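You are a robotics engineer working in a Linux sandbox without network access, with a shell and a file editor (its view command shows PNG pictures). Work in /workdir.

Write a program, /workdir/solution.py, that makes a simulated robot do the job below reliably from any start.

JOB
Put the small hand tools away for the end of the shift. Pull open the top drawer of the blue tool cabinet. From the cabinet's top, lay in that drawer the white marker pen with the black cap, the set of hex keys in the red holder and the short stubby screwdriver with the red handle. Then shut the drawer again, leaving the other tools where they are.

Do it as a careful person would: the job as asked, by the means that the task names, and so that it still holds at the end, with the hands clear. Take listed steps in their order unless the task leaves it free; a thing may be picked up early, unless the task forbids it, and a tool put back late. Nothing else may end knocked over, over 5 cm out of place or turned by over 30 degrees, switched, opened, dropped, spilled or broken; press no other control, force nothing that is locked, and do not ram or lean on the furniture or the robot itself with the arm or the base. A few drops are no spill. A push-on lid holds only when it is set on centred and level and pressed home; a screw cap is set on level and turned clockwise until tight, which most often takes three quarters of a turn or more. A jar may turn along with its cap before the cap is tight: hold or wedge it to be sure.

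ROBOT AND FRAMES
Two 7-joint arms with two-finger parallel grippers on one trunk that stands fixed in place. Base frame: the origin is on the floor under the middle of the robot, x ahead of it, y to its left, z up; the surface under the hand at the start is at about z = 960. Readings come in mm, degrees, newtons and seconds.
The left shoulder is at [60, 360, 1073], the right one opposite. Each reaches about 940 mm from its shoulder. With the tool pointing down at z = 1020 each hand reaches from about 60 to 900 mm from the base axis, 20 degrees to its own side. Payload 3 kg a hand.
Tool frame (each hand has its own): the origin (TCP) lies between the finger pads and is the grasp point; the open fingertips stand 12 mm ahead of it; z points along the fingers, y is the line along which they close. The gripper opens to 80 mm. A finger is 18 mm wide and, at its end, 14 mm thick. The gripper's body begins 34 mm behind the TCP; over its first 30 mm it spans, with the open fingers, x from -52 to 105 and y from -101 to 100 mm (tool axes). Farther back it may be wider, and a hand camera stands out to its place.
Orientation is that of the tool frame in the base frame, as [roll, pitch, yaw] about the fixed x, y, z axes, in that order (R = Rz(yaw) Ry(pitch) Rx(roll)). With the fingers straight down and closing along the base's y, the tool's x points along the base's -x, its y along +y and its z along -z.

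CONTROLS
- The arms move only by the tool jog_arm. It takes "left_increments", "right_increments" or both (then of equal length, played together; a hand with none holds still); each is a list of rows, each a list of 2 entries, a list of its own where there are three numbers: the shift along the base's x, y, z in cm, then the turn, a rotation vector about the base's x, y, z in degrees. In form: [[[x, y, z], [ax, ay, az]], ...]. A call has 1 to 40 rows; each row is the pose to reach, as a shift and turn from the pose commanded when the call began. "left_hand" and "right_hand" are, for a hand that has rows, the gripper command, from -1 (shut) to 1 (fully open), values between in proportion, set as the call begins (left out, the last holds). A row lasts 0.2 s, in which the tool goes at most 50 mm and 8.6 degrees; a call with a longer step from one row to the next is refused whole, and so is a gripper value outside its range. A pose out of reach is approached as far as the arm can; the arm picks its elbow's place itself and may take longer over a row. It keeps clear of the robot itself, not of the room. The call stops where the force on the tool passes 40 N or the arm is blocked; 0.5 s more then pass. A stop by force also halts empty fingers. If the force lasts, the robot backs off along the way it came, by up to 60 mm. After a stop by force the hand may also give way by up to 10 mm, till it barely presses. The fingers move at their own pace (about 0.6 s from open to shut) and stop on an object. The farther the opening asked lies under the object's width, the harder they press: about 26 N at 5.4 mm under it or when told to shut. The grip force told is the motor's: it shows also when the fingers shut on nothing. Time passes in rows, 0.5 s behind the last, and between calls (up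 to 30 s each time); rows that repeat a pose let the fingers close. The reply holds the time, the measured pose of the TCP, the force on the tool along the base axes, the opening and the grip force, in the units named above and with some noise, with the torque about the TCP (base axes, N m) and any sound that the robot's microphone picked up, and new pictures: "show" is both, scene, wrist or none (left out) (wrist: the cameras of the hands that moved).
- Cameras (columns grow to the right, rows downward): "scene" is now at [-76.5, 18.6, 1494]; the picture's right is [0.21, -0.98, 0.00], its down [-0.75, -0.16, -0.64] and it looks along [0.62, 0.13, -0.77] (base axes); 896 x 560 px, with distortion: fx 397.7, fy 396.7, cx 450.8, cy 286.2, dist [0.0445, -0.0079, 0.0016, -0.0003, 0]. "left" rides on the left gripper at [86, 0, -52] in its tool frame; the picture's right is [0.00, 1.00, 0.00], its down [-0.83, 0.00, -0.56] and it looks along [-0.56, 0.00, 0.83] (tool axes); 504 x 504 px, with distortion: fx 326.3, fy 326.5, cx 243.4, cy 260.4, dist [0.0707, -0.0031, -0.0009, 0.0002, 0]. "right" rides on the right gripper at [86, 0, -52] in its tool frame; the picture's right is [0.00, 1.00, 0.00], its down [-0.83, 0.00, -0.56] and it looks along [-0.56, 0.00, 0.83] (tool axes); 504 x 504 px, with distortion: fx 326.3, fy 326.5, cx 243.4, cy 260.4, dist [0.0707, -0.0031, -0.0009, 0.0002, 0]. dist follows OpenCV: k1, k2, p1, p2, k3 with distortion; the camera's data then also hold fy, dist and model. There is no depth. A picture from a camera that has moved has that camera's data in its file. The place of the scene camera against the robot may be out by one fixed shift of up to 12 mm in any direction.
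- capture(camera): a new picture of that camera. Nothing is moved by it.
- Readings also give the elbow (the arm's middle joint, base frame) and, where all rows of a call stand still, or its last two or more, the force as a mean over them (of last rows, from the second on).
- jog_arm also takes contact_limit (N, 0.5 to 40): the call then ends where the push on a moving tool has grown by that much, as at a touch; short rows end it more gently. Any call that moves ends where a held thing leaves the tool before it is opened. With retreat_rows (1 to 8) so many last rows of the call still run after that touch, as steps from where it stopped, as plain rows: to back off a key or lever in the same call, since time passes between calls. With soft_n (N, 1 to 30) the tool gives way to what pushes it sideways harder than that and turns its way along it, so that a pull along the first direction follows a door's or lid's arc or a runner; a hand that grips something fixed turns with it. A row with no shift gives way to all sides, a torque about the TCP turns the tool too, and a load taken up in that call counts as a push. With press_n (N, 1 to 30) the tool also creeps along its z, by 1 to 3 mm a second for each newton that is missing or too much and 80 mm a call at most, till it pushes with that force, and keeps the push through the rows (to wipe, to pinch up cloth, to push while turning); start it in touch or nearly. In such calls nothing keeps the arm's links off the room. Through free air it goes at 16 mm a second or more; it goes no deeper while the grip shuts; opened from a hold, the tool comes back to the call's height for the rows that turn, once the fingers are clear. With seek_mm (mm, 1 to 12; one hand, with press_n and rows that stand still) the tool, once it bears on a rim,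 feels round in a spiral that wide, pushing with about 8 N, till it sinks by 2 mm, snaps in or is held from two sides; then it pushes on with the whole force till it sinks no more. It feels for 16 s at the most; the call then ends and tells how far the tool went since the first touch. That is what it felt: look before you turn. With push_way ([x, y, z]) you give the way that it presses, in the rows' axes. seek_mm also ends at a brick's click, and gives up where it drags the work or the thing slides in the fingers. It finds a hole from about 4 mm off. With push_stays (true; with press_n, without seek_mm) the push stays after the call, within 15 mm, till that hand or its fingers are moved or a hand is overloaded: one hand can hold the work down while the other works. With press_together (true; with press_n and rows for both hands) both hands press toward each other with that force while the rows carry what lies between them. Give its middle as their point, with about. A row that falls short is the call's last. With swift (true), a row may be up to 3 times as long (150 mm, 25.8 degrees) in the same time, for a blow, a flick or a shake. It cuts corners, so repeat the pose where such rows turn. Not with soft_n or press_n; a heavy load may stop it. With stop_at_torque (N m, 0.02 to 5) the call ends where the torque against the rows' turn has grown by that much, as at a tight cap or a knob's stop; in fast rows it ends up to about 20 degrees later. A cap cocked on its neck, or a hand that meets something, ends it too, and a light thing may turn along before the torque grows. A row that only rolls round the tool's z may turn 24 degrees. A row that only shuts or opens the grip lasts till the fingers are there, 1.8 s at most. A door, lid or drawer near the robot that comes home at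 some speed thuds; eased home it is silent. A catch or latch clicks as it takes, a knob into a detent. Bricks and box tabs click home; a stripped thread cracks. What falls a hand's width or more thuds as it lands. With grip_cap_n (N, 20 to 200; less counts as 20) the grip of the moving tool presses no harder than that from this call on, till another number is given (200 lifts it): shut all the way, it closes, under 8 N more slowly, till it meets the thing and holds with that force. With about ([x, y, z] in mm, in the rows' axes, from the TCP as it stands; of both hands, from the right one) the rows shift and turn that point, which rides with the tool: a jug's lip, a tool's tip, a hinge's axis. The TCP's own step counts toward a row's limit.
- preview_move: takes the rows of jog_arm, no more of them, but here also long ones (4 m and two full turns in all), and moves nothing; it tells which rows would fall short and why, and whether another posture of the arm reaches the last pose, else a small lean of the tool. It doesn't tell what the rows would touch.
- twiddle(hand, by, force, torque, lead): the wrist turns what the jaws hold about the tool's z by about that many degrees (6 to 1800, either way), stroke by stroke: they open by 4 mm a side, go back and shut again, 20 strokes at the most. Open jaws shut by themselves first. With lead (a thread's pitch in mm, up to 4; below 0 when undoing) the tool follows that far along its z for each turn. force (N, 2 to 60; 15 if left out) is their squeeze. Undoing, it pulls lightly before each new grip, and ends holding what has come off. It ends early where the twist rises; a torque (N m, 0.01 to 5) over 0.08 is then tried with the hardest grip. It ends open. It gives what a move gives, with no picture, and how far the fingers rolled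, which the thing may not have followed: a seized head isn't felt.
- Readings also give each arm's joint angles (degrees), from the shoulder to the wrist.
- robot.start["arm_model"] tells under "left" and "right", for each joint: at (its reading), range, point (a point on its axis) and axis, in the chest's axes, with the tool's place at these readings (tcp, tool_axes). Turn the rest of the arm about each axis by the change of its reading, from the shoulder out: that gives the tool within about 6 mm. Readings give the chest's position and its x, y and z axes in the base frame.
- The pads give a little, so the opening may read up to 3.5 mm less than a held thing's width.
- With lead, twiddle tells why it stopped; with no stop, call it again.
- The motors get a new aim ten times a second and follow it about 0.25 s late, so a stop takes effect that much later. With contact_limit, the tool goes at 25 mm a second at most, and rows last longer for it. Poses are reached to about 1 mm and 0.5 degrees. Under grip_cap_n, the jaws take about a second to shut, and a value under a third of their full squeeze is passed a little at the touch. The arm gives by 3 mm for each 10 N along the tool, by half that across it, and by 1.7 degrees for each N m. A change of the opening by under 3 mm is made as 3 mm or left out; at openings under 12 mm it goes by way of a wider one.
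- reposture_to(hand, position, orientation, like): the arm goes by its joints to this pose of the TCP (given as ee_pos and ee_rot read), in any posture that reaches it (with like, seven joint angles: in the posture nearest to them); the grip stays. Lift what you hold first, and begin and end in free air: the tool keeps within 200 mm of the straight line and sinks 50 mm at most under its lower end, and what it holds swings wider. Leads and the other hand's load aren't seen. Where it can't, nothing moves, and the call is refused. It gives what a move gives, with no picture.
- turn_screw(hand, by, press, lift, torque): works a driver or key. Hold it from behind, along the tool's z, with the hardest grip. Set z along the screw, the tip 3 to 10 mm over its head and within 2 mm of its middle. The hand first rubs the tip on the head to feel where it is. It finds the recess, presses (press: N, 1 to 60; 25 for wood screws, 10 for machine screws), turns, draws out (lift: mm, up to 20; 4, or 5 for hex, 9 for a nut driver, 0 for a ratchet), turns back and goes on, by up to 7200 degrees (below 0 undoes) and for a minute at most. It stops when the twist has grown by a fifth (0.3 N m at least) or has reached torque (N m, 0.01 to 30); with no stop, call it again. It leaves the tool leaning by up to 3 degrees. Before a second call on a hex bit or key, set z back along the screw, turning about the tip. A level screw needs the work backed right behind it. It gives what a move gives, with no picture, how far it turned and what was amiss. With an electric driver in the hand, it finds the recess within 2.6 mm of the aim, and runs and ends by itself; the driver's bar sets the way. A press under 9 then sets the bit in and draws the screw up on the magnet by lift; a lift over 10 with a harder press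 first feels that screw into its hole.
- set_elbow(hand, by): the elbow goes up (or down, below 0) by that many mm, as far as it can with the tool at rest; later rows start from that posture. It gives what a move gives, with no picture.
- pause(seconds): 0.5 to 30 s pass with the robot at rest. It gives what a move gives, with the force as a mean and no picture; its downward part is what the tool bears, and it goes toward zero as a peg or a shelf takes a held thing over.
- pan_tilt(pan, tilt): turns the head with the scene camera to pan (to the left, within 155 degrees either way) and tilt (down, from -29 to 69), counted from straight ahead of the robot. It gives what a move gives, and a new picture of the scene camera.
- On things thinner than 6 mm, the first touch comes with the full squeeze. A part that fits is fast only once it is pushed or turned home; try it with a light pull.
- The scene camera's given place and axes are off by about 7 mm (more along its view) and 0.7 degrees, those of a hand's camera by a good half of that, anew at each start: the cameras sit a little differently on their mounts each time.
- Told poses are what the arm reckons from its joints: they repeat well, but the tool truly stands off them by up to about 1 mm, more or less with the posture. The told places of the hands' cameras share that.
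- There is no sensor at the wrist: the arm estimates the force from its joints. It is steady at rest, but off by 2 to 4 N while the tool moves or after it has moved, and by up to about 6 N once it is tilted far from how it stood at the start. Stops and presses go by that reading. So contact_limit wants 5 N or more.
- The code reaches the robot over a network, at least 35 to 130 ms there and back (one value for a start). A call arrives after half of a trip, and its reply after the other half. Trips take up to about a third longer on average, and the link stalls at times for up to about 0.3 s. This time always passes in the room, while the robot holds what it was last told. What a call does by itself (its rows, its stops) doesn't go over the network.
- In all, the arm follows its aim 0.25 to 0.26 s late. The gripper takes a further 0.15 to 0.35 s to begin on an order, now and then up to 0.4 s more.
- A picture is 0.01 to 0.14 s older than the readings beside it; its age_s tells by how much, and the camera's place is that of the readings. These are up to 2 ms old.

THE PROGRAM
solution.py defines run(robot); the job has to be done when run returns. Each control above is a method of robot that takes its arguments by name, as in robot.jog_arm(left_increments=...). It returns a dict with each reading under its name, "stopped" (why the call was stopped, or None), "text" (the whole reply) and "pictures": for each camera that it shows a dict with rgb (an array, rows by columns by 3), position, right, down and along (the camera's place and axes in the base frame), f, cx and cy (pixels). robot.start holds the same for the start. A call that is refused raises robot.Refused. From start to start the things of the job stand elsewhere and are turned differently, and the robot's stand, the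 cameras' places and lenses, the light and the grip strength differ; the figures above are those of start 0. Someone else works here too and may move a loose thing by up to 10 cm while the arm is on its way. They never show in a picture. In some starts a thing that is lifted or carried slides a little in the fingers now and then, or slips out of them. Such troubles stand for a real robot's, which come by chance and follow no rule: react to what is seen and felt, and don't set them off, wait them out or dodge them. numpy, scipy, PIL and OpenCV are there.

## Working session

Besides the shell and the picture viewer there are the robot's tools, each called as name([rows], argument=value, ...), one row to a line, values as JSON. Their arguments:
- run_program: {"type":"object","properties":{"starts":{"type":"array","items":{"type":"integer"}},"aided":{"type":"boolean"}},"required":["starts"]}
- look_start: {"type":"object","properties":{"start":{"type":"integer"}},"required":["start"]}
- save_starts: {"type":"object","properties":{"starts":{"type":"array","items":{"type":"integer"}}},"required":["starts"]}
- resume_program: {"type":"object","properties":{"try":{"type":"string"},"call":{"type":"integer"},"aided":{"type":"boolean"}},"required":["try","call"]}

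Start 0 reads:
clock: 0.0
left_ee_pos: [513.4, 135.4, 1198.9]
left_ee_rot: [-180.0, 0.0, -180.0]
left_force: [0.0, 0.0, 0.0]
left_wrist_torque: [0.0, 0.0, 0.0]
left_grip_width: 79.9
left_finger_force: 0.1
left_joint angles: [20.5, -10.2, 5.3, 111.2, 1.0, 79.0, 25.5]
left_elbow: [80.8, 344.1, 1399.0]
right_ee_pos: [521.0, -256.7, 1250.9]
right_ee_rot: [180.0, 0.0, -180.0]
right_force: [0.0, 0.0, 0.0]
right_wrist_torque: [0.0, 0.0, 0.0]
right_grip_width: 79.9
right_finger_force: 0.1
right_joint angles: [6.0, -15.5, 5.6, 109.0, 1.5, 86.4, 11.4]
right_elbow: [53.9, -351.7, 1398.9]
chest position: [0.1, 0.2, 1072.9]
chest axes: [[1.0, -0.0002, 0.0], [0.0002, 1.0, 0.0], [0.0, 0.0, 1.0]]
head pan, tilt: [12.0, 50.4]
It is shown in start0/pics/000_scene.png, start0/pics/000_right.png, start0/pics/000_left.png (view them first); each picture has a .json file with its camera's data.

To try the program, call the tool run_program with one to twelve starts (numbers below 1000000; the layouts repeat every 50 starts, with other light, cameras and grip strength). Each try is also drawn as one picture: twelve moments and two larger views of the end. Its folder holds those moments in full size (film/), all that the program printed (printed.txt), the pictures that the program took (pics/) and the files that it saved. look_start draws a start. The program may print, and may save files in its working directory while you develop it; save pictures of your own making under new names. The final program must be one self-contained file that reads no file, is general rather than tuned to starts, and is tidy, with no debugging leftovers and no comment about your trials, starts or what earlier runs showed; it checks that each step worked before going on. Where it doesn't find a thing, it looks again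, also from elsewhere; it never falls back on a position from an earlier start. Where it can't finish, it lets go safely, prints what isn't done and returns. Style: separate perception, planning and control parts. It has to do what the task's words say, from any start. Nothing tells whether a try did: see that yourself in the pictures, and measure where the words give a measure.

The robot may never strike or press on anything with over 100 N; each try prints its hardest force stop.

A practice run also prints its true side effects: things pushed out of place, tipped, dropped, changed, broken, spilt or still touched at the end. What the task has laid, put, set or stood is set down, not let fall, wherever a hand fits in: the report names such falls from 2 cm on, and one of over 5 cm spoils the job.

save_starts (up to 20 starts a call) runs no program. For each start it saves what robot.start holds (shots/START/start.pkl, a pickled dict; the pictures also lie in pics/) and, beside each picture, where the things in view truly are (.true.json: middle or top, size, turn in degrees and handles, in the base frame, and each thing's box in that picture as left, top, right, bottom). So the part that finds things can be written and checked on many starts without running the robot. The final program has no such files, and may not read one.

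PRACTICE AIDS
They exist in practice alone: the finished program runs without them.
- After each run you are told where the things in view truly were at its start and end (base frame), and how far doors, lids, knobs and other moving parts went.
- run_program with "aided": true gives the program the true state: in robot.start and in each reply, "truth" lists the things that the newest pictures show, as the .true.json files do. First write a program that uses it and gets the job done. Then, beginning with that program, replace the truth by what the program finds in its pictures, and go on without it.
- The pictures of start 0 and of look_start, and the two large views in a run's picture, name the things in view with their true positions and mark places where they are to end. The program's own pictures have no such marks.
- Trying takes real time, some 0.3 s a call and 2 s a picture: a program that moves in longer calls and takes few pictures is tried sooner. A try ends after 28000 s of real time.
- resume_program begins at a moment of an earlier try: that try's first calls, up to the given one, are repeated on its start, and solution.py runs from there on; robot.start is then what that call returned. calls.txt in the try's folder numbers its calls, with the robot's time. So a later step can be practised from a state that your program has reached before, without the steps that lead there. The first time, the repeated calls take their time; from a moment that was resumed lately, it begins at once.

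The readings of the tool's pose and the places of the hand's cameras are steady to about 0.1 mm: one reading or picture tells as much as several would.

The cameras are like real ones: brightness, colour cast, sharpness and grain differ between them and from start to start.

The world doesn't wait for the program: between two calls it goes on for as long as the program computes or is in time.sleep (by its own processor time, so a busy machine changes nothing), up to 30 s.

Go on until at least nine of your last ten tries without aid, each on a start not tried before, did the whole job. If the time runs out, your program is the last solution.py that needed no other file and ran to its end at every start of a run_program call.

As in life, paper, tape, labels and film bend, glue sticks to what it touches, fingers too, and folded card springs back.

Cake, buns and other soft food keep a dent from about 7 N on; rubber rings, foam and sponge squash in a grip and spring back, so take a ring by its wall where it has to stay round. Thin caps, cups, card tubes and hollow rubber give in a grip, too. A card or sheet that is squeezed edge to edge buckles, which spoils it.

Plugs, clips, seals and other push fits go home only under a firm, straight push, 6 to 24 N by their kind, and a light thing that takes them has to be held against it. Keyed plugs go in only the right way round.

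```bash
cd /workdir; ls -laR . | head -50; cat start0/pics/*.json; nproc; free -g; python3 -c "import cv2, scipy, numpy; print(cv2.__version__, scipy.__version__, numpy.__version__)"; pip list 2>/dev/null
```

```text
.:
total 16
drwxr-xr-x  4 agent agent 4096 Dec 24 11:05 .
drwxr-xr-x 22 root  root  4096 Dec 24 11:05 ..
drwxr-xr-x  2 agent agent 4096 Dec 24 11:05 pics
drwxr-xr-x  3 agent agent 4096 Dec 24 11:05 start0

./pics:
total 8
drwxr-xr-x 2 agent agent 4096 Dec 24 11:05 .
drwxr-xr-x 4 agent agent 4096 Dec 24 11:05 ..

./start0:
total 12
drwxr-xr-x 3 agent agent 4096 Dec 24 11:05 .
drwxr-xr-x 4 agent agent 4096 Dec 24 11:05 ..
drwxr-xr-x 2 agent agent 4096 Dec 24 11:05 pics

./start0/pics:
total 1364
drwxr-xr-x 2 agent agent   4096 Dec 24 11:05 .
drwxr-xr-x 3 agent agent   4096 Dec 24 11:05 ..
-rw-r--r-- 1 agent agent    270 Jan  1  1970 000_left.json
-rw-r--r-- 1 agent agent 286870 Jan  1  1970 000_left.png
-rw-r--r-- 1 agent agent    272 Jan  1  1970 000_right.json
-rw-r--r-- 1 agent agent 347536 Jan  1  1970 000_right.png
-rw-r--r-- 1 agent agent    273 Jan  1  1970 000_scene.json
-rw-r--r-- 1 agent agent 734963 Jan  1  1970 000_scene.png
{"position": [427.4, 136.2, 1250.7], "right": [-0.0004, 1.0, -0.0003], "down": [0.8268, 0.0004, 0.5625], "along": [0.5625, 0.0, -0.8268], "f": 326.3, "cx": 243.4, "cy": 260.4, "fy": 326.5, "dist": [0.0707, -0.0031, -0.0009, 0.0002, 0], "model": "radial", "age_s": 0.028}{"position": [433.9, -256.4, 1302.7], "right": [-0.0001, 1.0, -0.0001], "down": [0.8261, 0.0002, 0.5635], "along": [0.5635, -0.0, -0.8261], "f": 326.3, "cx": 243.4, "cy": 260.4, "fy": 326.5, "dist": [0.0707, -0.0031, -0.0009, 0.0002, 0], "model": "radial", "age_s": 0.035}{"position": [-76.5, 18.6, 1494.0], "right": [0.2075, -0.9782, 0.0], "down": [-0.754, -0.1599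, -0.6372], "along": [0.6233, 0.1322, -0.7707], "f": 397.7, "cx": 450.8, "cy": 286.2, "fy": 396.7, "dist": [0.0445, -0.0079, 0.0016, -0.0003, 0], "model": "radial", "age_s": 0.025}2
               total        used        free      shared  buff/cache   available
Mem:               3           0           3           0           0           3
Swap:              0           0           0
4.12.0 1.16.1 2.3.5
```

View /workdir/start0/pics/000_scene.png

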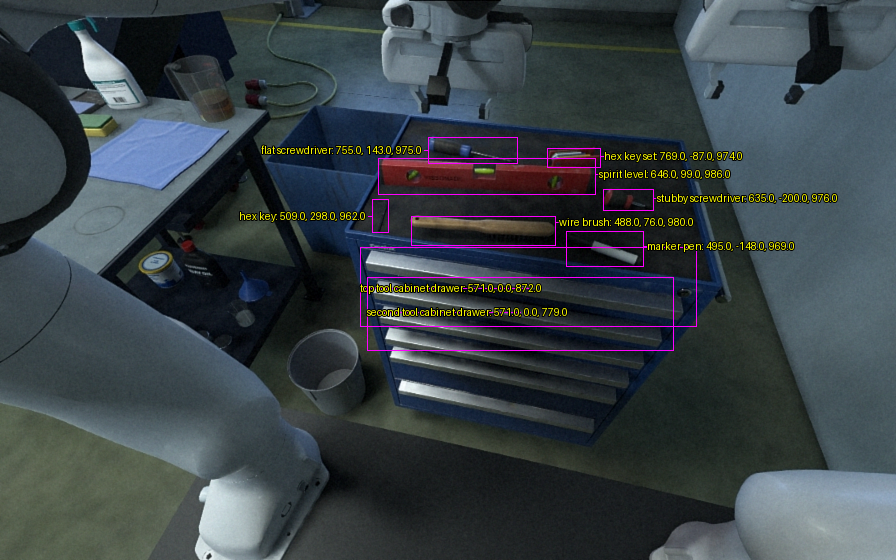

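View /workdir/start0/pics/000_right.png

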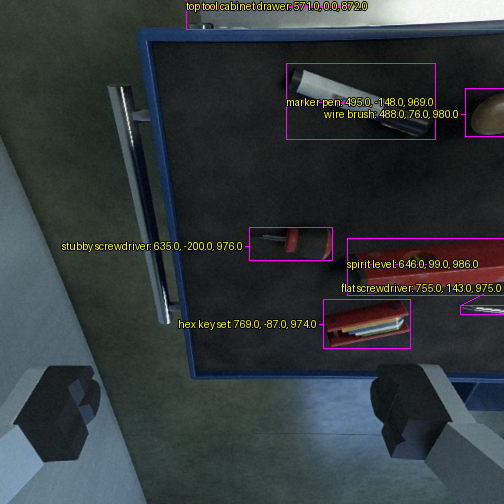

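View /workdir/start0/pics/000_left.png

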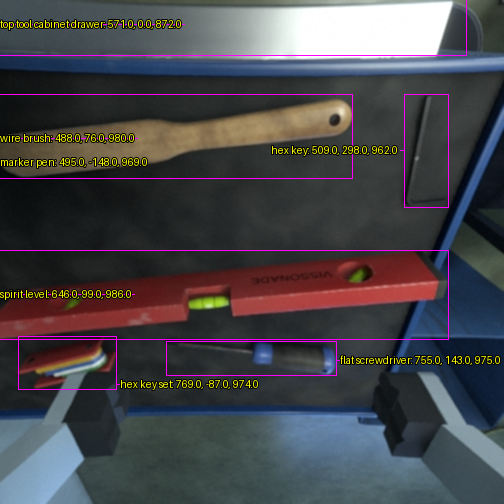

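save_starts(starts=[0,1,2,3,4,5,6,7,8,9,10,11,12,13,14,15,16,17,18,19])

```text
shots/0: start.pkl, pics/000_scene.true.json, pics/000_right.true.json, pics/000_left.true.json
shots/1: start.pkl, pics/000_scene.true.json, pics/000_right.true.json, pics/000_left.true.json
shots/2: start.pkl, pics/000_scene.true.json, pics/000_right.true.json, pics/000_left.true.json
shots/3: start.pkl, pics/000_scene.true.json, pics/000_right.true.json, pics/000_left.true.json
shots/4: start.pkl, pics/000_scene.true.json, pics/000_right.true.json, pics/000_left.true.json
shots/5: start.pkl, pics/000_scene.true.json, pics/000_right.true.json, pics/000_left.true.json
shots/6: start.pkl, pics/000_scene.true.json, pics/000_right.true.json, pics/000_left.true.json
shots/7: start.pkl, pics/000_scene.true.json, pics/000_right.true.json, pics/000_left.true.json
shots/8: start.pkl, pics/000_scene.true.json, pics/000_right.true.json, pics/000_left.true.json
shots/9: start.pkl, pics/000_scene.true.json, pics/000_right.true.json, pics/000_left.true.json
shots/10: start.pkl, pics/000_scene.true.json, pics/000_right.true.json, pics/000_left.true.json
shots/11: start.pkl, pics/000_scene.true.json, pics/000_right.true.json, pics/000_left.true.json
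shots/12: start.pkl, pics/000_scene.true.json, pics/000_right.true.json, pics/000_left.true.json
shots/13: start.pkl, pics/000_scene.true.json, pics/000_right.true.json, pics/000_left.true.json
shots/14: start.pkl, pics/000_scene.true.json, pics/000_right.true.json, pics/000_left.true.json
shots/15: start.pkl, pics/000_scene.true.json, pics/000_right.true.json, pics/000_left.true.json
shots/16: start.pkl, pics/000_scene.true.json, pics/000_right.true.json, pics/000_left.true.json
shots/17: start.pkl, pics/000_scene.true.json, pics/000_right.true.json, pics/000_left.true.json
shots/18: start.pkl, pics/000_scene.true.json, pics/000_right.true.json, pics/000_left.true.json
shots/19: start.pkl, pics/000_scene.true.json, pics/000_right.true.json, pics/000_left.true.json
```

look_start(start=1)

```text
clock: 0.0
left_ee_pos: [634.4, 220.9, 1172.6]
left_ee_rot: [179.9, 0.0, 179.8]
left_force: [0.0, 0.0, 0.0]
left_wrist_torque: [0.0, 0.0, 0.0]
left_grip_width: 79.9
left_finger_force: 0.0
left_joint angles: [7.6, 5.2, 6.3, 97.1, -0.7, 77.8, 13.9]
left_elbow: [168.1, 335.9, 1380.0]
right_ee_pos: [613.7, -274.9, 1231.7]
right_ee_rot: [180.0, 0.0, -180.0]
right_force: [0.0, 0.0, 0.0]
right_wrist_torque: [0.0, 0.0, 0.0]
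right_grip_width: 79.9
right_finger_force: 0.1
right_joint angles: [5.3, 0.1, 3.5, 94.8, 0.0, 85.2, 8.7]
right_elbow: [142.1, -347.1, 1388.9]
chest position: [0.1, 0.1, 1073.3]
chest axes: [[1.0, -0.0002, 0.0], [0.0002, 1.0, 0.0], [0.0, 0.0, 1.0]]
head pan, tilt: [-4.8, 52.4]
pictures: runs/002_start1/pics/000_scene.png, runs/002_start1/pics/000_right.png, runs/002_start1/pics/000_left.png
```

save_starts(starts=[20,21,22,23,24,25,26,27,28,29,30,31,32,33,34])

```text
shots/20: start.pkl, pics/000_scene.true.json, pics/000_right.true.json, pics/000_left.true.json
shots/21: start.pkl, pics/000_scene.true.json, pics/000_right.true.json, pics/000_left.true.json
shots/22: start.pkl, pics/000_scene.true.json, pics/000_right.true.json, pics/000_left.true.json
shots/23: start.pkl, pics/000_scene.true.json, pics/000_right.true.json, pics/000_left.true.json
shots/24: start.pkl, pics/000_scene.true.json, pics/000_right.true.json, pics/000_left.true.json
shots/25: start.pkl, pics/000_scene.true.json, pics/000_right.true.json, pics/000_left.true.json
shots/26: start.pkl, pics/000_scene.true.json, pics/000_right.true.json, pics/000_left.true.json
shots/27: start.pkl, pics/000_scene.true.json, pics/000_right.true.json, pics/000_left.true.json
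shots/28: start.pkl, pics/000_scene.true.json, pics/000_right.true.json, pics/000_left.true.json
shots/29: start.pkl, pics/000_scene.true.json, pics/000_right.true.json, pics/000_left.true.json
shots/30: start.pkl, pics/000_scene.true.json, pics/000_right.true.json, pics/000_left.true.json
shots/31: start.pkl, pics/000_scene.true.json, pics/000_right.true.json, pics/000_left.true.json
shots/32: start.pkl, pics/000_scene.true.json, pics/000_right.true.json, pics/000_left.true.json
shots/33: start.pkl, pics/000_scene.true.json, pics/000_right.true.json, pics/000_left.true.json
shots/34: start.pkl, pics/000_scene.true.json, pics/000_right.true.json, pics/000_left.true.json
```

```bash
cd /workdir; ls shots/0 shots/0/pics; cat shots/0/pics/000_scene.true.json; echo; python3 -c "
import pickle
d=pickle.load(open('shots/0/start.pkl','rb'))
for k,v in d.items():
    if k=='pictures':
        for c,p in v.items(): print(c,{a:(b if a!='rgb' else b.shape) for a,b in p.items()})
    else: print(k,repr(v))
"
```

```text
shots/0:
pics
start.pkl

shots/0/pics:
000_left.json
000_left.png
000_left.true.json
000_right.json
000_right.png
000_right.true.json
000_scene.json
000_scene.png
000_scene.true.json
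{"time_s": 0.0, "things": [{"name": "top tool cabinet drawer", "centre": [571.0, 0.0, 872.0], "handles": [[408.0, 0.0, 912.0]], "moves": "slides", "axis": [-1.0, 0.0, 0.0], "now": 0.0, "shut_open": [0.0, 375.0], "box": [360, 247, 696, 326]}, {"name": "marker pen", "centre": [495.0, -148.0, 969.0], "size": [135.0, 20.0, 18.0], "yaw": 73.0, "tilt": 0, "foot_top_z": [960.0, 978.0], "box": [566, 231, 643, 266]}, {"name": "hex key set", "centre": [769.0, -87.0, 974.0], "size": [105.0, 36.0, 28.0], "yaw": -72.0, "tilt": 0, "foot_top_z": [960.0, 988.0], "box": [547, 148, 600, 167]}, {"name": "stubby screwdriver", "centre": [635.0, -200.0, 976.0], "size": [95.0, 36.0, 33.0], "yaw": -95.0, "tilt": 0, "foot_top_z": [960.0, 993.0], "handles": [[637.0, -174.0, 976.0]], "box": [603, 189, 653, 210]}, {"name": "wire brush", "centre": [488.0, 76.0, 980.0], "size": [266.0, 30.0, 40.0], "yaw": -83.0, "tilt": 0, "foot_top_z": [960.0, 1000.0], "handles": [[478.0, 151.0, 993.0]], "box": [411, 216, 555, 245]}, {"name": "spirit level", "centre": [646.0, 99.0, 986.0], "size": [450.0, 22.0, 52.0], "yaw": -83.0, "tilt": 0, "foot_top_z": [960.0, 1012.0], "box": [378, 158, 595, 194]}, {"name": "hex key", "centre": [509.0, 298.0, 962.0], "size": [95.0, 36.0, 5.0], "yaw": 7.0, "tilt": 0, "foot_top_z": [960.0, 965.0], "handles": [[501.0, 282.0, 962.0]], "box": [372, 199, 388, 232]}, {"name": "flat screwdriver", "centre": [755.0, 143.0, 975.0], "size": [214.0, 34.0, 31.0], "yaw": -95.0, "tilt": 0, "foot_top_z": [960.0, 991.0], "handles": [[760.0, 203.0, 975.0]], "box": [428, 137, 517, 163]}, {"name": "second tool cabinet drawer", "centre": [571.0, 0.0, 779.0], "handles": [[408.0, 0.0, 819.0]], "moves": "slides", "axis": [-1.0, 0.0, 0.0], "now": 0.0, "shut_open": [0.0, 375.0], "box": [367, 277, 673, 350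]}]}
stopped None
text 'clock: 0.0\nleft_ee_pos: [513.4, 135.4, 1198.9]\nleft_ee_rot: [-180.0, 0.0, -180.0]\nleft_force: [0.0, 0.0, 0.0]\nleft_wrist_torque: [0.0, 0.0, 0.0]\nleft_grip_width: 79.9\nleft_finger_force: 0.1\nleft_joint angles: [20.5, -10.2, 5.3, 111.2, 1.0, 79.0, 25.5]\nleft_elbow: [80.8, 344.1, 1399.0]\nright_ee_pos: [521.0, -256.7, 1250.9]\nright_ee_rot: [180.0, 0.0, -180.0]\nright_force: [0.0, 0.0, 0.0]\nright_wrist_torque: [0.0, 0.0, 0.0]\nright_grip_width: 79.9\nright_finger_force: 0.1\nright_joint angles: [6.0, -15.5, 5.6, 109.0, 1.5, 86.4, 11.4]\nright_elbow: [53.9, -351.7, 1398.9]\nchest position: [0.1, 0.2, 1072.9]\nchest axes: [[1.0, -0.0002, 0.0], [0.0002, 1.0, 0.0], [0.0, 0.0, 1.0]]\nhead pan, tilt: [12.0, 50.4]'
clock 0.0
left_ee_pos [513.4, 135.4, 1198.9]
left_ee_rot [-180.0, 0.0, -180.0]
left_force [0.0, 0.0, 0.0]
left_wrist_torque [0.0, 0.0, 0.0]
left_grip_width 79.9
left_finger_force 0.1
left_joint angles [20.5, -10.2, 5.3, 111.2, 1.0, 79.0, 25.5]
left_elbow [80.8, 344.1, 1399.0]
right_ee_pos [521.0, -256.7, 1250.9]
right_ee_rot [180.0, 0.0, -180.0]
right_force [0.0, 0.0, 0.0]
right_wrist_torque [0.0, 0.0, 0.0]
right_grip_width 79.9
right_finger_force 0.1
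right_joint angles [6.0, -15.5, 5.6, 109.0, 1.5, 86.4, 11.4]
right_elbow [53.9, -351.7, 1398.9]
chest position [0.1, 0.2, 1072.9]
chest axes [[1.0, -0.0002, 0.0], [0.0002, 1.0, 0.0], [0.0, 0.0, 1.0]]
head pan, tilt [12.0, 50.4]
scene {'position': array([ -76.5,   18.6, 1494. ]), 'right': array([ 0.2075, -0.9782,  0.    ]), 'down': array([-0.754 , -0.1599, -0.6372]), 'along': array([ 0.6233,  0.1322, -0.7707]), 'f': 397.7, 'cx': 450.8, 'cy': 286.2, 'fy': 396.7, 'dist': array([ 0.0445, -0.0079,  0.0016, -0.0003,  0.    ]), 'model': 'radial', 'age_s': 0.025, 'rgb': (560, 896, 3)}
right {'position': array([ 433.9, -256.4, 1302.7]), 'right': array([-1.e-04,  1.e+00, -1.e-04]), 'down': array([8.261e-01, 2.000e-04, 5.635e-01]), 'along': array([ 0.5635, -0.    , -0.8261]), 'f': 326.3, 'cx': 243.4, 'cy': 260.4, 'fy': 326.5, 'dist': array([ 0.0707, -0.0031, -0.0009,  0.0002,  0.    ]), 'model': 'radial', 'age_s': 0.035, 'rgb': (504, 504, 3)}
left {'position': array([ 427.4,  136.2, 1250.7]), 'right': array([-4.e-04,  1.e+00, -3.e-04]), 'down': array([8.268e-01, 4.000e-04, 5.625e-01]), 'along': array([ 0.5625,  0.    , -0.8268]), 'f': 326.3, 'cx': 243.4, 'cy': 260.4, 'fy': 326.5, 'dist': array([ 0.0707, -0.0031, -0.0009,  0.0002,  0.    ]), 'model': 'radial', 'age_s': 0.028, 'rgb': (504, 504, 3)}
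arm_model {'left': {'at': [20.54, -10.24, 5.29, 111.25, 0.97, 78.97, 25.55], 'range': [[-164.0, 164.0], [-99.0, 99.0], [-164.0, 164.0], [6.0, 174.0], [-164.0, 164.0], [-33.0, 179.0], [-209.0, 119.0]], 'point': [[60.0, 360.0, 0.0], [60.0, 360.0, 0.0], [7.4, 379.7, 311.0], [80.4, 344.2, 325.6], [434.1, 173.5, 332.9], [434.1, 173.5, 332.9], [513.4, 135.5, 225.9]], 'axis': [[0.0, 0.0, -1.0], [0.3509, 0.9364, 0.0], [0.1664, -0.0624, -0.9841], [0.4344, 0.9006, 0.0164], [-0.8854, 0.4236, 0.1917], [0.4315, 0.9021, -0.0002], [0.0003, 0.0001, 1.0]], 'slides': [False, False, False, False, False, False, False], 'tcp': [513.4, 135.5, 125.9], 'tool_axes': [[-1.0, 0.0003, 0.0003], [0.0003, 1.0, -0.0001], [-0.0003, -0.0001, -1.0]]}, 'right': {'at': [5.99, -15.46, 5.64, 108.98, 1.51, 86.36, 11.35], 'range': [[-164.0, 164.0], [-99.0, 99.0], [-164.0, 164.0], [6.0, 174.0], [-164.0, 164.0], [-33.0, 179.0], [-209.0, 119.0]], 'point': [[60.0, -360.0, 0.0], [60.0, -360.0, 0.0], [-23.8, -368.8, 304.6], [54.1, -352.5, 326.5], [434.5, -274.0, 384.7], [434.5, -274.0, 384.7], [520.9, -256.7, 277.8]], 'axis': [[0.0, 0.0, 1.0], [-0.1044, 0.9945, 0.0], [-0.2651, -0.0278, 0.9638], [-0.1981, 0.9798, -0.0262], [0.9786, 0.1961, -0.0626], [-0.1965, 0.9805, 0.0], [0.0008, 0.0002, -1.0]], 'slides': [False, False, False, False, False, False, False], 'tcp': [520.9, -256.7, 177.8], 'tool_axes': [[-1.0, 0.0004, -0.0008], [0.0004, 1.0, 0.0002], [0.0008, 0.0002, -1.0]]}}
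```

View /workdir/runs/002_start1/pics/000_scene.png

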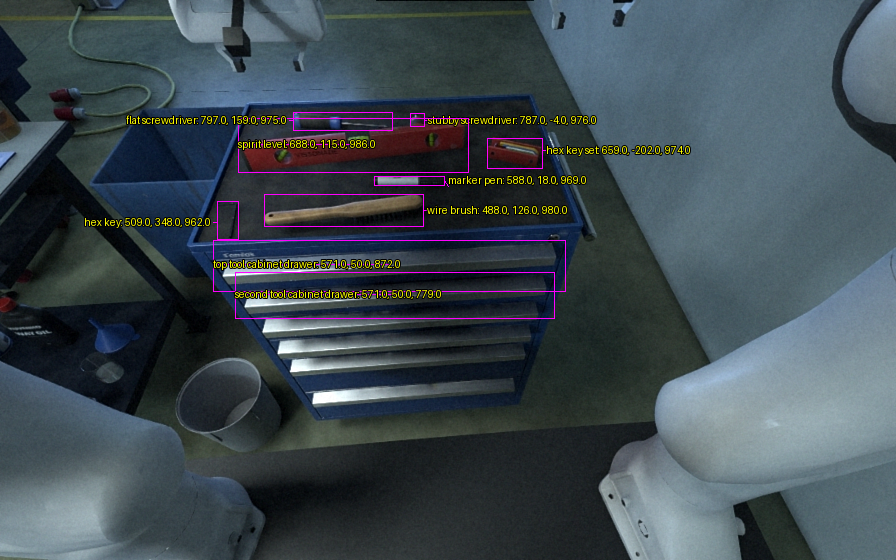

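```bash
cd /workdir; cat > tab.py <<'E'
import json,pickle,glob,sys
import numpy as np
def truth(s):
    T={}
    for c in ['scene','left','right']:
        for t in json.load(open(f'shots/{s}/pics/000_{c}.true.json'))['things']:
            T[t['name']]=t
    return T
if __name__=='__main__':
  for s in range(35):
    T=truth(s); d=pickle.load(open(f'shots/{s}/start.pkl','rb'))
    t=T['top tool cabinet drawer']
    print(s,'drawer',t['centre'],t['handles'],t['axis'],t['shut_open'],'L',d['left_ee_pos'],'R',d['right_ee_pos'],d['head pan, tilt'])
    print('    ',' | '.join(f"{n[:9]} {[int(v) for v in t['centre']]} {int(t['yaw'])}" for n,t in sorted(T.items()) if 'drawer' not in n))
  S=set()
  for s in range(35):
    for n,t in truth(s).items():
        if 'size' in t: S.add((n,tuple(t['size']),t['tilt']))
  print(sorted(S))
E
python3 tab.py
```

```text
0 drawer [571.0, 0.0, 872.0] [[408.0, 0.0, 912.0]] [-1.0, 0.0, 0.0] [0.0, 375.0] L [513.4, 135.4, 1198.9] R [521.0, -256.7, 1250.9] [12.0, 50.4]
     flat scre [755, 143, 975] -95 | hex key [509, 298, 962] 7 | hex key s [769, -87, 974] -72 | marker pe [495, -148, 969] 73 | spirit le [646, 99, 986] -83 | stubby sc [635, -200, 976] -95 | wire brus [488, 76, 980] -83
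1 drawer [571.0, 50.0, 872.0] [[408.0, 50.0, 912.0]] [-1.0, 0.0, 0.0] [0.0, 375.0] L [634.4, 220.9, 1172.6] R [613.7, -274.9, 1231.7] [-4.8, 52.4]
     flat scre [797, 159, 975] -95 | hex key [509, 348, 962] 7 | hex key s [659, -202, 974] 66 | marker pe [588, 18, 969] -94 | spirit le [688, 115, 986] -83 | stubby sc [787, -4, 976] 1 | wire brus [488, 126, 980] -83
2 drawer [571.0, 50.0, 872.0] [[408.0, 50.0, 912.0]] [-1.0, 0.0, 0.0] [0.0, 375.0] L [579.0, 195.1, 1246.0] R [450.4, -180.6, 1277.3] [-0.4, 50.4]
     flat scre [766, 193, 975] -95 | hex key [509, 348, 962] 7 | hex key s [842, -230, 974] -132 | marker pe [718, -182, 969] -72 | spirit le [657, 149, 986] -83 | stubby sc [810, 3, 976] -119 | wire brus [488, 126, 980] -83
3 drawer [571.0, 50.0, 872.0] [[408.0, 50.0, 912.0]] [-1.0, 0.0, 0.0] [0.0, 375.0] L [632.4, 242.1, 1181.0] R [545.5, -309.6, 1248.8] [-3.1, 52.3]
     flat scre [797, 162, 975] -95 | hex key [509, 348, 962] 7 | hex key s [670, -176, 974] 86 | marker pe [525, -191, 969] -39 | spirit le [688, 118, 986] -83 | stubby sc [853, -249, 976] -38 | wire brus [488, 126, 980] -83
4 drawer [571.0, 0.0, 872.0] [[408.0, 0.0, 912.0]] [-1.0, 0.0, 0.0] [0.0, 375.0] L [626.3, 97.0, 1169.4] R [551.4, -384.7, 1230.4] [-5.8, 47.3]
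     flat scre [762, 143, 975] -95 | hex key [509, 298, 962] 7 | hex key s [637, -194, 974] 136 | marker pe [526, -135, 969] -121 | spirit le [653, 99, 986] -83 | stubby sc [818, -229, 976] -52 | wire brus [488, 76, 980] -82
5 drawer [521.0, 50.0, 872.0] [[358.0, 50.0, 912.0]] [-1.0, 0.0, 0.0] [0.0, 375.0] L [651.0, 234.3, 1226.3] R [541.0, -291.0, 1242.2] [0.0, 55.5]
     flat scre [689, 193, 975] -95 | hex key [459, 348, 962] 7 | hex key s [732, -178, 974] 77 | marker pe [512, -192, 969] 66 | spirit le [579, 149, 986] -83 | stubby sc [652, -211, 976] -98 | wire brus [438, 126, 980] -82
6 drawer [571.0, 50.0, 872.0] [[408.0, 50.0, 912.0]] [-1.0, 0.0, 0.0] [0.0, 375.0] L [550.8, 181.1, 1246.7] R [536.4, -236.4, 1173.9] [4.4, 49.7]
     flat scre [754, 193, 975] -95 | hex key [509, 348, 962] 7 | hex key s [806, -220, 974] 132 | marker pe [561, -143, 969] 44 | spirit le [645, 149, 986] -83 | stubby sc [830, -81, 976] -155 | wire brus [488, 126, 980] -83
7 drawer [621.0, 50.0, 872.0] [[458.0, 50.0, 912.0]] [-1.0, 0.0, 0.0] [0.0, 375.0] L [570.3, 216.5, 1229.1] R [533.4, -359.4, 1188.7] [3.7, 45.2]
     flat scre [847, 162, 975] -95 | hex key [559, 348, 962] 7 | hex key s [870, -220, 974] 179 | marker pe [758, -268, 969] -177 | spirit le [738, 118, 986] -83 | stubby sc [757, -220, 976] -5 | wire brus [538, 126, 980] -82
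8 drawer [521.0, 50.0, 872.0] [[358.0, 50.0, 912.0]] [-1.0, 0.0, 0.0] [0.0, 375.0] L [484.8, 197.8, 1218.6] R [493.4, -221.2, 1171.9] [8.2, 55.0]
     flat scre [714, 193, 975] -95 | hex key [459, 348, 962] 7 | hex key s [605, -155, 974] 111 | marker pe [484, -132, 969] 45 | spirit le [605, 149, 986] -83 | stubby sc [738, 9, 976] -81 | wire brus [438, 126, 980] -83
9 drawer [571.0, 100.0, 872.0] [[408.0, 100.0, 912.0]] [-1.0, 0.0, 0.0] [0.0, 375.0] L [437.1, 291.0, 1254.2] R [536.3, -147.6, 1177.7] [4.2, 50.8]
     flat scre [751, 243, 975] -95 | hex key [509, 398, 962] 7 | hex key s [763, 84, 974] 161 | marker pe [526, -78, 969] -96 | spirit le [642, 199, 986] -83 | stubby sc [830, -136, 976] -128 | wire brus [488, 176, 980] -82
10 drawer [571.0, 50.0, 872.0] [[408.0, 50.0, 912.0]] [-1.0, 0.0, 0.0] [0.0, 375.0] L [624.0, 270.6, 1235.3] R [469.5, -276.3, 1195.7] [-5.7, 50.6]
     flat scre [749, 193, 975] -95 | hex key [509, 348, 962] 7 | hex key s [844, -26, 974] 119 | marker pe [585, -215, 969] 27 | spirit le [639, 149, 986] -83 | stubby sc [805, -158, 976] -105 | wire brus [488, 126, 980] -83
11 drawer [521.0, 50.0, 872.0] [[358.0, 50.0, 912.0]] [-1.0, 0.0, 0.0] [0.0, 375.0] L [506.0, 177.1, 1270.3] R [566.4, -295.4, 1204.7] [-6.1, 57.2]
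     flat scre [689, 193, 975] -95 | hex key [459, 348, 962] 7 | hex key s [691, -154, 974] -166 | marker pe [475, -177, 969] 34 | spirit le [579, 149, 986] -83 | stubby sc [697, -6, 976] 51 | wire brus [438, 126, 980] -83
12 drawer [521.0, 100.0, 872.0] [[358.0, 100.0, 912.0]] [-1.0, 0.0, 0.0] [0.0, 375.0] L [631.7, 296.2, 1188.4] R [565.6, -129.9, 1198.0] [5.4, 53.7]
     flat scre [679, 243, 975] -95 | hex key [459, 398, 962] 7 | hex key s [774, -144, 974] -21 | marker pe [421, -93, 969] 92 | spirit le [570, 199, 986] -83 | stubby sc [688, 65, 976] -105 | wire brus [438, 176, 980] -83
13 drawer [521.0, 100.0, 872.0] [[358.0, 100.0, 912.0]] [-1.0, 0.0, 0.0] [0.0, 375.0] L [634.8, 264.1, 1235.0] R [549.0, -171.1, 1196.2] [0.2, 55.4]
     flat scre [747, 211, 975] -95 | hex key [459, 398, 962] 7 | hex key s [654, -163, 974] 122 | marker pe [508, -100, 969] 158 | spirit le [638, 167, 986] -83 | stubby sc [797, -110, 976] 31 | wire brus [438, 176, 980] -83
14 drawer [571.0, 50.0, 872.0] [[408.0, 50.0, 912.0]] [-1.0, 0.0, 0.0] [0.0, 375.0] L [477.5, 205.0, 1247.5] R [477.2, -197.0, 1232.3] [2.2, 51.6]
     flat scre [764, 193, 975] -95 | hex key [509, 348, 962] 7 | hex key s [750, -211, 974] -127 | marker pe [545, -190, 969] 179 | spirit le [655, 149, 986] -83 | stubby sc [848, -9, 976] -59 | wire brus [488, 126, 980] -83
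15 drawer [571.0, 50.0, 872.0] [[408.0, 50.0, 912.0]] [-1.0, 0.0, 0.0] [0.0, 375.0] L [500.8, 178.5, 1200.4] R [639.9, -198.8, 1196.8] [18.3, 51.7]
     flat scre [738, 193, 975] -95 | hex key [509, 348, 962] 7 | hex key s [745, -92, 974] -1 | marker pe [550, -22, 969] -95 | spirit le [629, 149, 986] -83 | stubby sc [770, 14, 976] 2 | wire brus [488, 126, 980] -83
16 drawer [621.0, 0.0, 872.0] [[458.0, 0.0, 912.0]] [-1.0, 0.0, 0.0] [0.0, 375.0] L [515.5, 190.2, 1250.3] R [529.0, -258.2, 1228.3] [-6.9, 50.2]
     flat scre [782, 143, 975] -95 | hex key [559, 298, 962] 7 | hex key s [787, -232, 974] 94 | marker pe [599, -205, 969] -81 | spirit le [673, 99, 986] -83 | stubby sc [895, 73, 976] -4 | wire brus [538, 76, 980] -83
17 drawer [571.0, 0.0, 872.0] [[408.0, 0.0, 912.0]] [-1.0, 0.0, 0.0] [0.0, 375.0] L [520.8, 173.2, 1245.3] R [579.2, -287.4, 1248.4] [2.7, 50.6]
     flat scre [759, 143, 975] -95 | hex key [509, 298, 962] 7 | hex key s [793, -233, 974] -127 | marker pe [541, -314, 969] 174 | spirit le [649, 99, 986] -83 | stubby sc [844, -7, 976] -95 | wire brus [488, 76, 980] -83
18 drawer [521.0, 50.0, 872.0] [[358.0, 50.0, 912.0]] [-1.0, 0.0, 0.0] [0.0, 375.0] L [582.1, 162.0, 1238.5] R [537.0, -311.4, 1177.7] [15.7, 54.0]
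     flat scre [747, 165, 975] -95 | hex key [459, 348, 962] 7 | hex key s [718, -180, 974] -165 | marker pe [494, -198, 969] -34 | spirit le [638, 121, 986] -83 | stubby sc [794, -5, 976] -14 | wire brus [438, 126, 980] -82
19 drawer [621.0, 0.0, 872.0] [[458.0, 0.0, 912.0]] [-1.0, 0.0, 0.0] [0.0, 375.0] L [613.8, 215.1, 1216.0] R [574.9, -263.0, 1217.0] [10.8, 48.3]
     flat scre [882, 143, 975] -95 | hex key [559, 298, 962] 7 | hex key s [732, -263, 974] -83 | marker pe [625, -185, 969] 83 | spirit le [773, 99, 986] -83 | stubby sc [696, -19, 976] 95 | wire brus [538, 76, 980] -82
20 drawer [621.0, 0.0, 872.0] [[458.0, 0.0, 912.0]] [-1.0, 0.0, 0.0] [0.0, 375.0] L [514.1, 125.8, 1275.9] R [584.5, -381.0, 1245.3] [-1.9, 50.8]
     flat scre [785, 143, 975] -95 | hex key [559, 298, 962] 7 | hex key s [764, -183, 974] 166 | marker pe [629, -297, 969] -18 | spirit le [676, 99, 986] -83 | stubby sc [887, 72, 976] 125 | wire brus [538, 76, 980] -83
21 drawer [621.0, 100.0, 872.0] [[458.0, 100.0, 912.0]] [-1.0, 0.0, 0.0] [0.0, 375.0] L [466.4, 215.8, 1275.5] R [558.5, -177.0, 1175.1] [-5.1, 52.1]
     flat scre [792, 243, 975] -95 | hex key [559, 398, 962] 7 | hex key s [691, -141, 974] -104 | marker pe [544, -144, 969] -66 | spirit le [683, 199, 986] -83 | stubby sc [868, -49, 976] -108 | wire brus [538, 176, 980] -83
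22 drawer [571.0, 0.0, 872.0] [[408.0, 0.0, 912.0]] [-1.0, 0.0, 0.0] [0.0, 375.0] L [553.1, 85.4, 1213.8] R [451.1, -351.5, 1260.9] [12.4, 55.5]
     flat scre [752, 143, 975] -95 | hex key [509, 298, 962] 7 | hex key s [617, -281, 974] 132 | marker pe [489, -199, 969] -71 | spirit le [643, 99, 986] -83 | stubby sc [778, -121, 976] -177 | wire brus [488, 76, 980] -83
23 drawer [571.0, 100.0, 872.0] [[408.0, 100.0, 912.0]] [-1.0, 0.0, 0.0] [0.0, 375.0] L [644.2, 257.4, 1243.6] R [651.2, -250.9, 1219.4] [-4.4, 51.0]
     flat scre [797, 208, 975] -95 | hex key [509, 398, 962] 7 | hex key s [676, -135, 974] 9 | marker pe [479, -116, 969] 78 | spirit le [688, 164, 986] -83 | stubby sc [791, -92, 976] 2 | wire brus [488, 176, 980] -83
24 drawer [571.0, 0.0, 872.0] [[408.0, 0.0, 912.0]] [-1.0, 0.0, 0.0] [0.0, 375.0] L [627.1, 112.8, 1211.8] R [526.3, -287.2, 1211.7] [9.4, 50.1]
     flat scre [754, 143, 975] -95 | hex key [509, 298, 962] 7 | hex key s [726, -112, 974] 82 | marker pe [575, -212, 969] -161 | spirit le [645, 99, 986] -83 | stubby sc [832, -191, 976] -161 | wire brus [488, 76, 980] -82
25 drawer [521.0, 50.0, 872.0] [[358.0, 50.0, 912.0]] [-1.0, 0.0, 0.0] [0.0, 375.0] L [545.9, 223.2, 1269.7] R [541.4, -229.4, 1233.4] [12.3, 57.7]
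     flat scre [708, 193, 975] -95 | hex key [459, 348, 962] 7 | hex key s [784, -173, 974] 56 | marker pe [590, -184, 969] 126 | spirit le [599, 149, 986] -83 | stubby sc [691, 18, 976] 66 | wire brus [438, 126, 980] -83
26 drawer [571.0, 100.0, 872.0] [[408.0, 100.0, 912.0]] [-1.0, 0.0, 0.0] [0.0, 375.0] L [476.2, 256.2, 1229.8] R [495.3, -184.1, 1170.6] [9.4, 49.1]
     flat scre [797, 208, 975] -95 | hex key [509, 398, 962] 7 | hex key s [770, -175, 974] -90 | marker pe [628, -170, 969] 163 | spirit le [688, 164, 986] -83 | stubby sc [848, -124, 976] 84 | wire brus [488, 176, 980] -82
27 drawer [571.0, 50.0, 872.0] [[408.0, 50.0, 912.0]] [-1.0, 0.0, 0.0] [0.0, 375.0] L [492.7, 245.2, 1261.2] R [502.5, -270.0, 1278.3] [10.0, 54.5]
     flat scre [731, 193, 975] -95 | hex key [509, 348, 962] 7 | hex key s [787, -135, 974] 7 | marker pe [689, -212, 969] 173 | spirit le [621, 149, 986] -83 | stubby sc [823, 45, 976] 79 | wire brus [488, 126, 980] -82
28 drawer [521.0, 50.0, 872.0] [[358.0, 50.0, 912.0]] [-1.0, 0.0, 0.0] [0.0, 375.0] L [524.6, 240.2, 1209.3] R [458.4, -244.1, 1198.7] [-5.0, 53.0]
     flat scre [684, 193, 975] -95 | hex key [459, 348, 962] 7 | hex key s [816, -74, 974] -86 | marker pe [473, -167, 969] 120 | spirit le [575, 149, 986] -83 | stubby sc [740, 4, 976] 109 | wire brus [438, 126, 980] -82
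29 drawer [571.0, 50.0, 872.0] [[408.0, 50.0, 912.0]] [-1.0, 0.0, 0.0] [0.0, 375.0] L [463.5, 238.8, 1236.0] R [613.1, -269.9, 1241.1] [13.8, 49.7]
     flat scre [820, 193, 975] -95 | hex key [509, 348, 962] 7 | hex key s [817, -205, 974] 74 | marker pe [610, 23, 969] 65 | spirit le [711, 149, 986] -83 | stubby sc [844, -14, 976] -117 | wire brus [488, 126, 980] -82
30 drawer [571.0, 0.0, 872.0] [[408.0, 0.0, 912.0]] [-1.0, 0.0, 0.0] [0.0, 375.0] L [532.0, 135.7, 1265.0] R [445.4, -294.3, 1253.5] [1.6, 50.1]
     flat scre [797, 110, 975] -95 | hex key [509, 298, 962] 7 | hex key s [777, -139, 974] -95 | marker pe [574, -200, 969] 11 | spirit le [688, 66, 986] -83 | stubby sc [841, -112, 976] -92 | wire brus [488, 76, 980] -82
31 drawer [571.0, 0.0, 872.0] [[408.0, 0.0, 912.0]] [-1.0, 0.0, 0.0] [0.0, 375.0] L [620.9, 118.9, 1243.7] R [480.2, -328.4, 1210.2] [-12.9, 51.0]
     flat scre [722, 143, 975] -95 | hex key [509, 298, 962] 7 | hex key s [707, -168, 974] 3 | marker pe [469, -173, 969] -99 | spirit le [613, 99, 986] -83 | stubby sc [839, -277, 976] 85 | wire brus [488, 76, 980] -83
32 drawer [571.0, 50.0, 872.0] [[408.0, 50.0, 912.0]] [-1.0, 0.0, 0.0] [0.0, 375.0] L [574.6, 230.9, 1182.8] R [632.7, -225.9, 1175.8] [4.8, 49.6]
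     flat scre [742, 193, 975] -95 | hex key [509, 348, 962] 7 | hex key s [825, -255, 974] -170 | marker pe [509, -99, 969] 139 | spirit le [633, 149, 986] -83 | stubby sc [844, 141, 976] -114 | wire brus [488, 126, 980] -83
33 drawer [571.0, 0.0, 872.0] [[408.0, 0.0, 912.0]] [-1.0, 0.0, 0.0] [0.0, 375.0] L [645.7, 174.7, 1190.4] R [514.9, -290.4, 1172.6] [11.4, 55.1]
     flat scre [797, 109, 975] -95 | hex key [509, 298, 962] 7 | hex key s [605, -191, 974] -88 | marker pe [534, -187, 969] 65 | spirit le [688, 65, 986] -83 | stubby sc [864, -86, 976] -86 | wire brus [488, 76, 980] -83
34 drawer [571.0, 150.0, 872.0] [[408.0, 150.0, 912.0]] [-1.0, 0.0, 0.0] [0.0, 375.0] L [547.1, 352.9, 1188.8] R [639.6, -170.0, 1214.8] [22.9, 52.3]
     flat scre [797, 260, 975] -95 | hex key [509, 448, 962] 7 | hex key s [759, -119, 974] 119 | marker pe [590, -163, 969] 5 | spirit le [688, 216, 986] -83 | stubby sc [852, -88, 976] -119 | wire brus [488, 226, 980] -83
[('flat screwdriver', (214.0, 34.0, 31.0), 0), ('hex key', (95.0, 36.0, 5.0), 0), ('hex key set', (105.0, 36.0, 28.0), 0), ('marker pen', (135.0, 20.0, 18.0), 0), ('spirit level', (450.0, 22.0, 52.0), 0), ('stubby screwdriver', (95.0, 36.0, 33.0), 0), ('wire brush', (266.0, 30.0, 40.0), 0)]
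```

```bash
cd /workdir; cat > mont.py <<'E'
import cv2,numpy as np,sys
def mont(ims,cols):
    h=max(i.shape[0] for i in ims);w=max(i.shape[1] for i in ims)
    rows=(len(ims)+cols-1)//cols
    M=np.zeros((rows*h,cols*w,3),np.uint8)
    for k,i in enumerate(ims):
        M[k//cols*h:k//cols*h+i.shape[0],k%cols*w:k%cols*w+i.shape[1]]=i
    return M
E
mkdir -p v; python3 -c "
from mont import *
ims=[cv2.imread(f'shots/{s}/pics/000_scene.png')[50:400,150:750] for s in range(2,14)]
cv2.imwrite('v/a.png',mont(ims,3))
ims=[cv2.imread(f'shots/{s}/pics/000_right.png') for s in range(2,14)]
cv2.imwrite('v/b.png',mont(ims,4))
"
```

```text
(no output)
```

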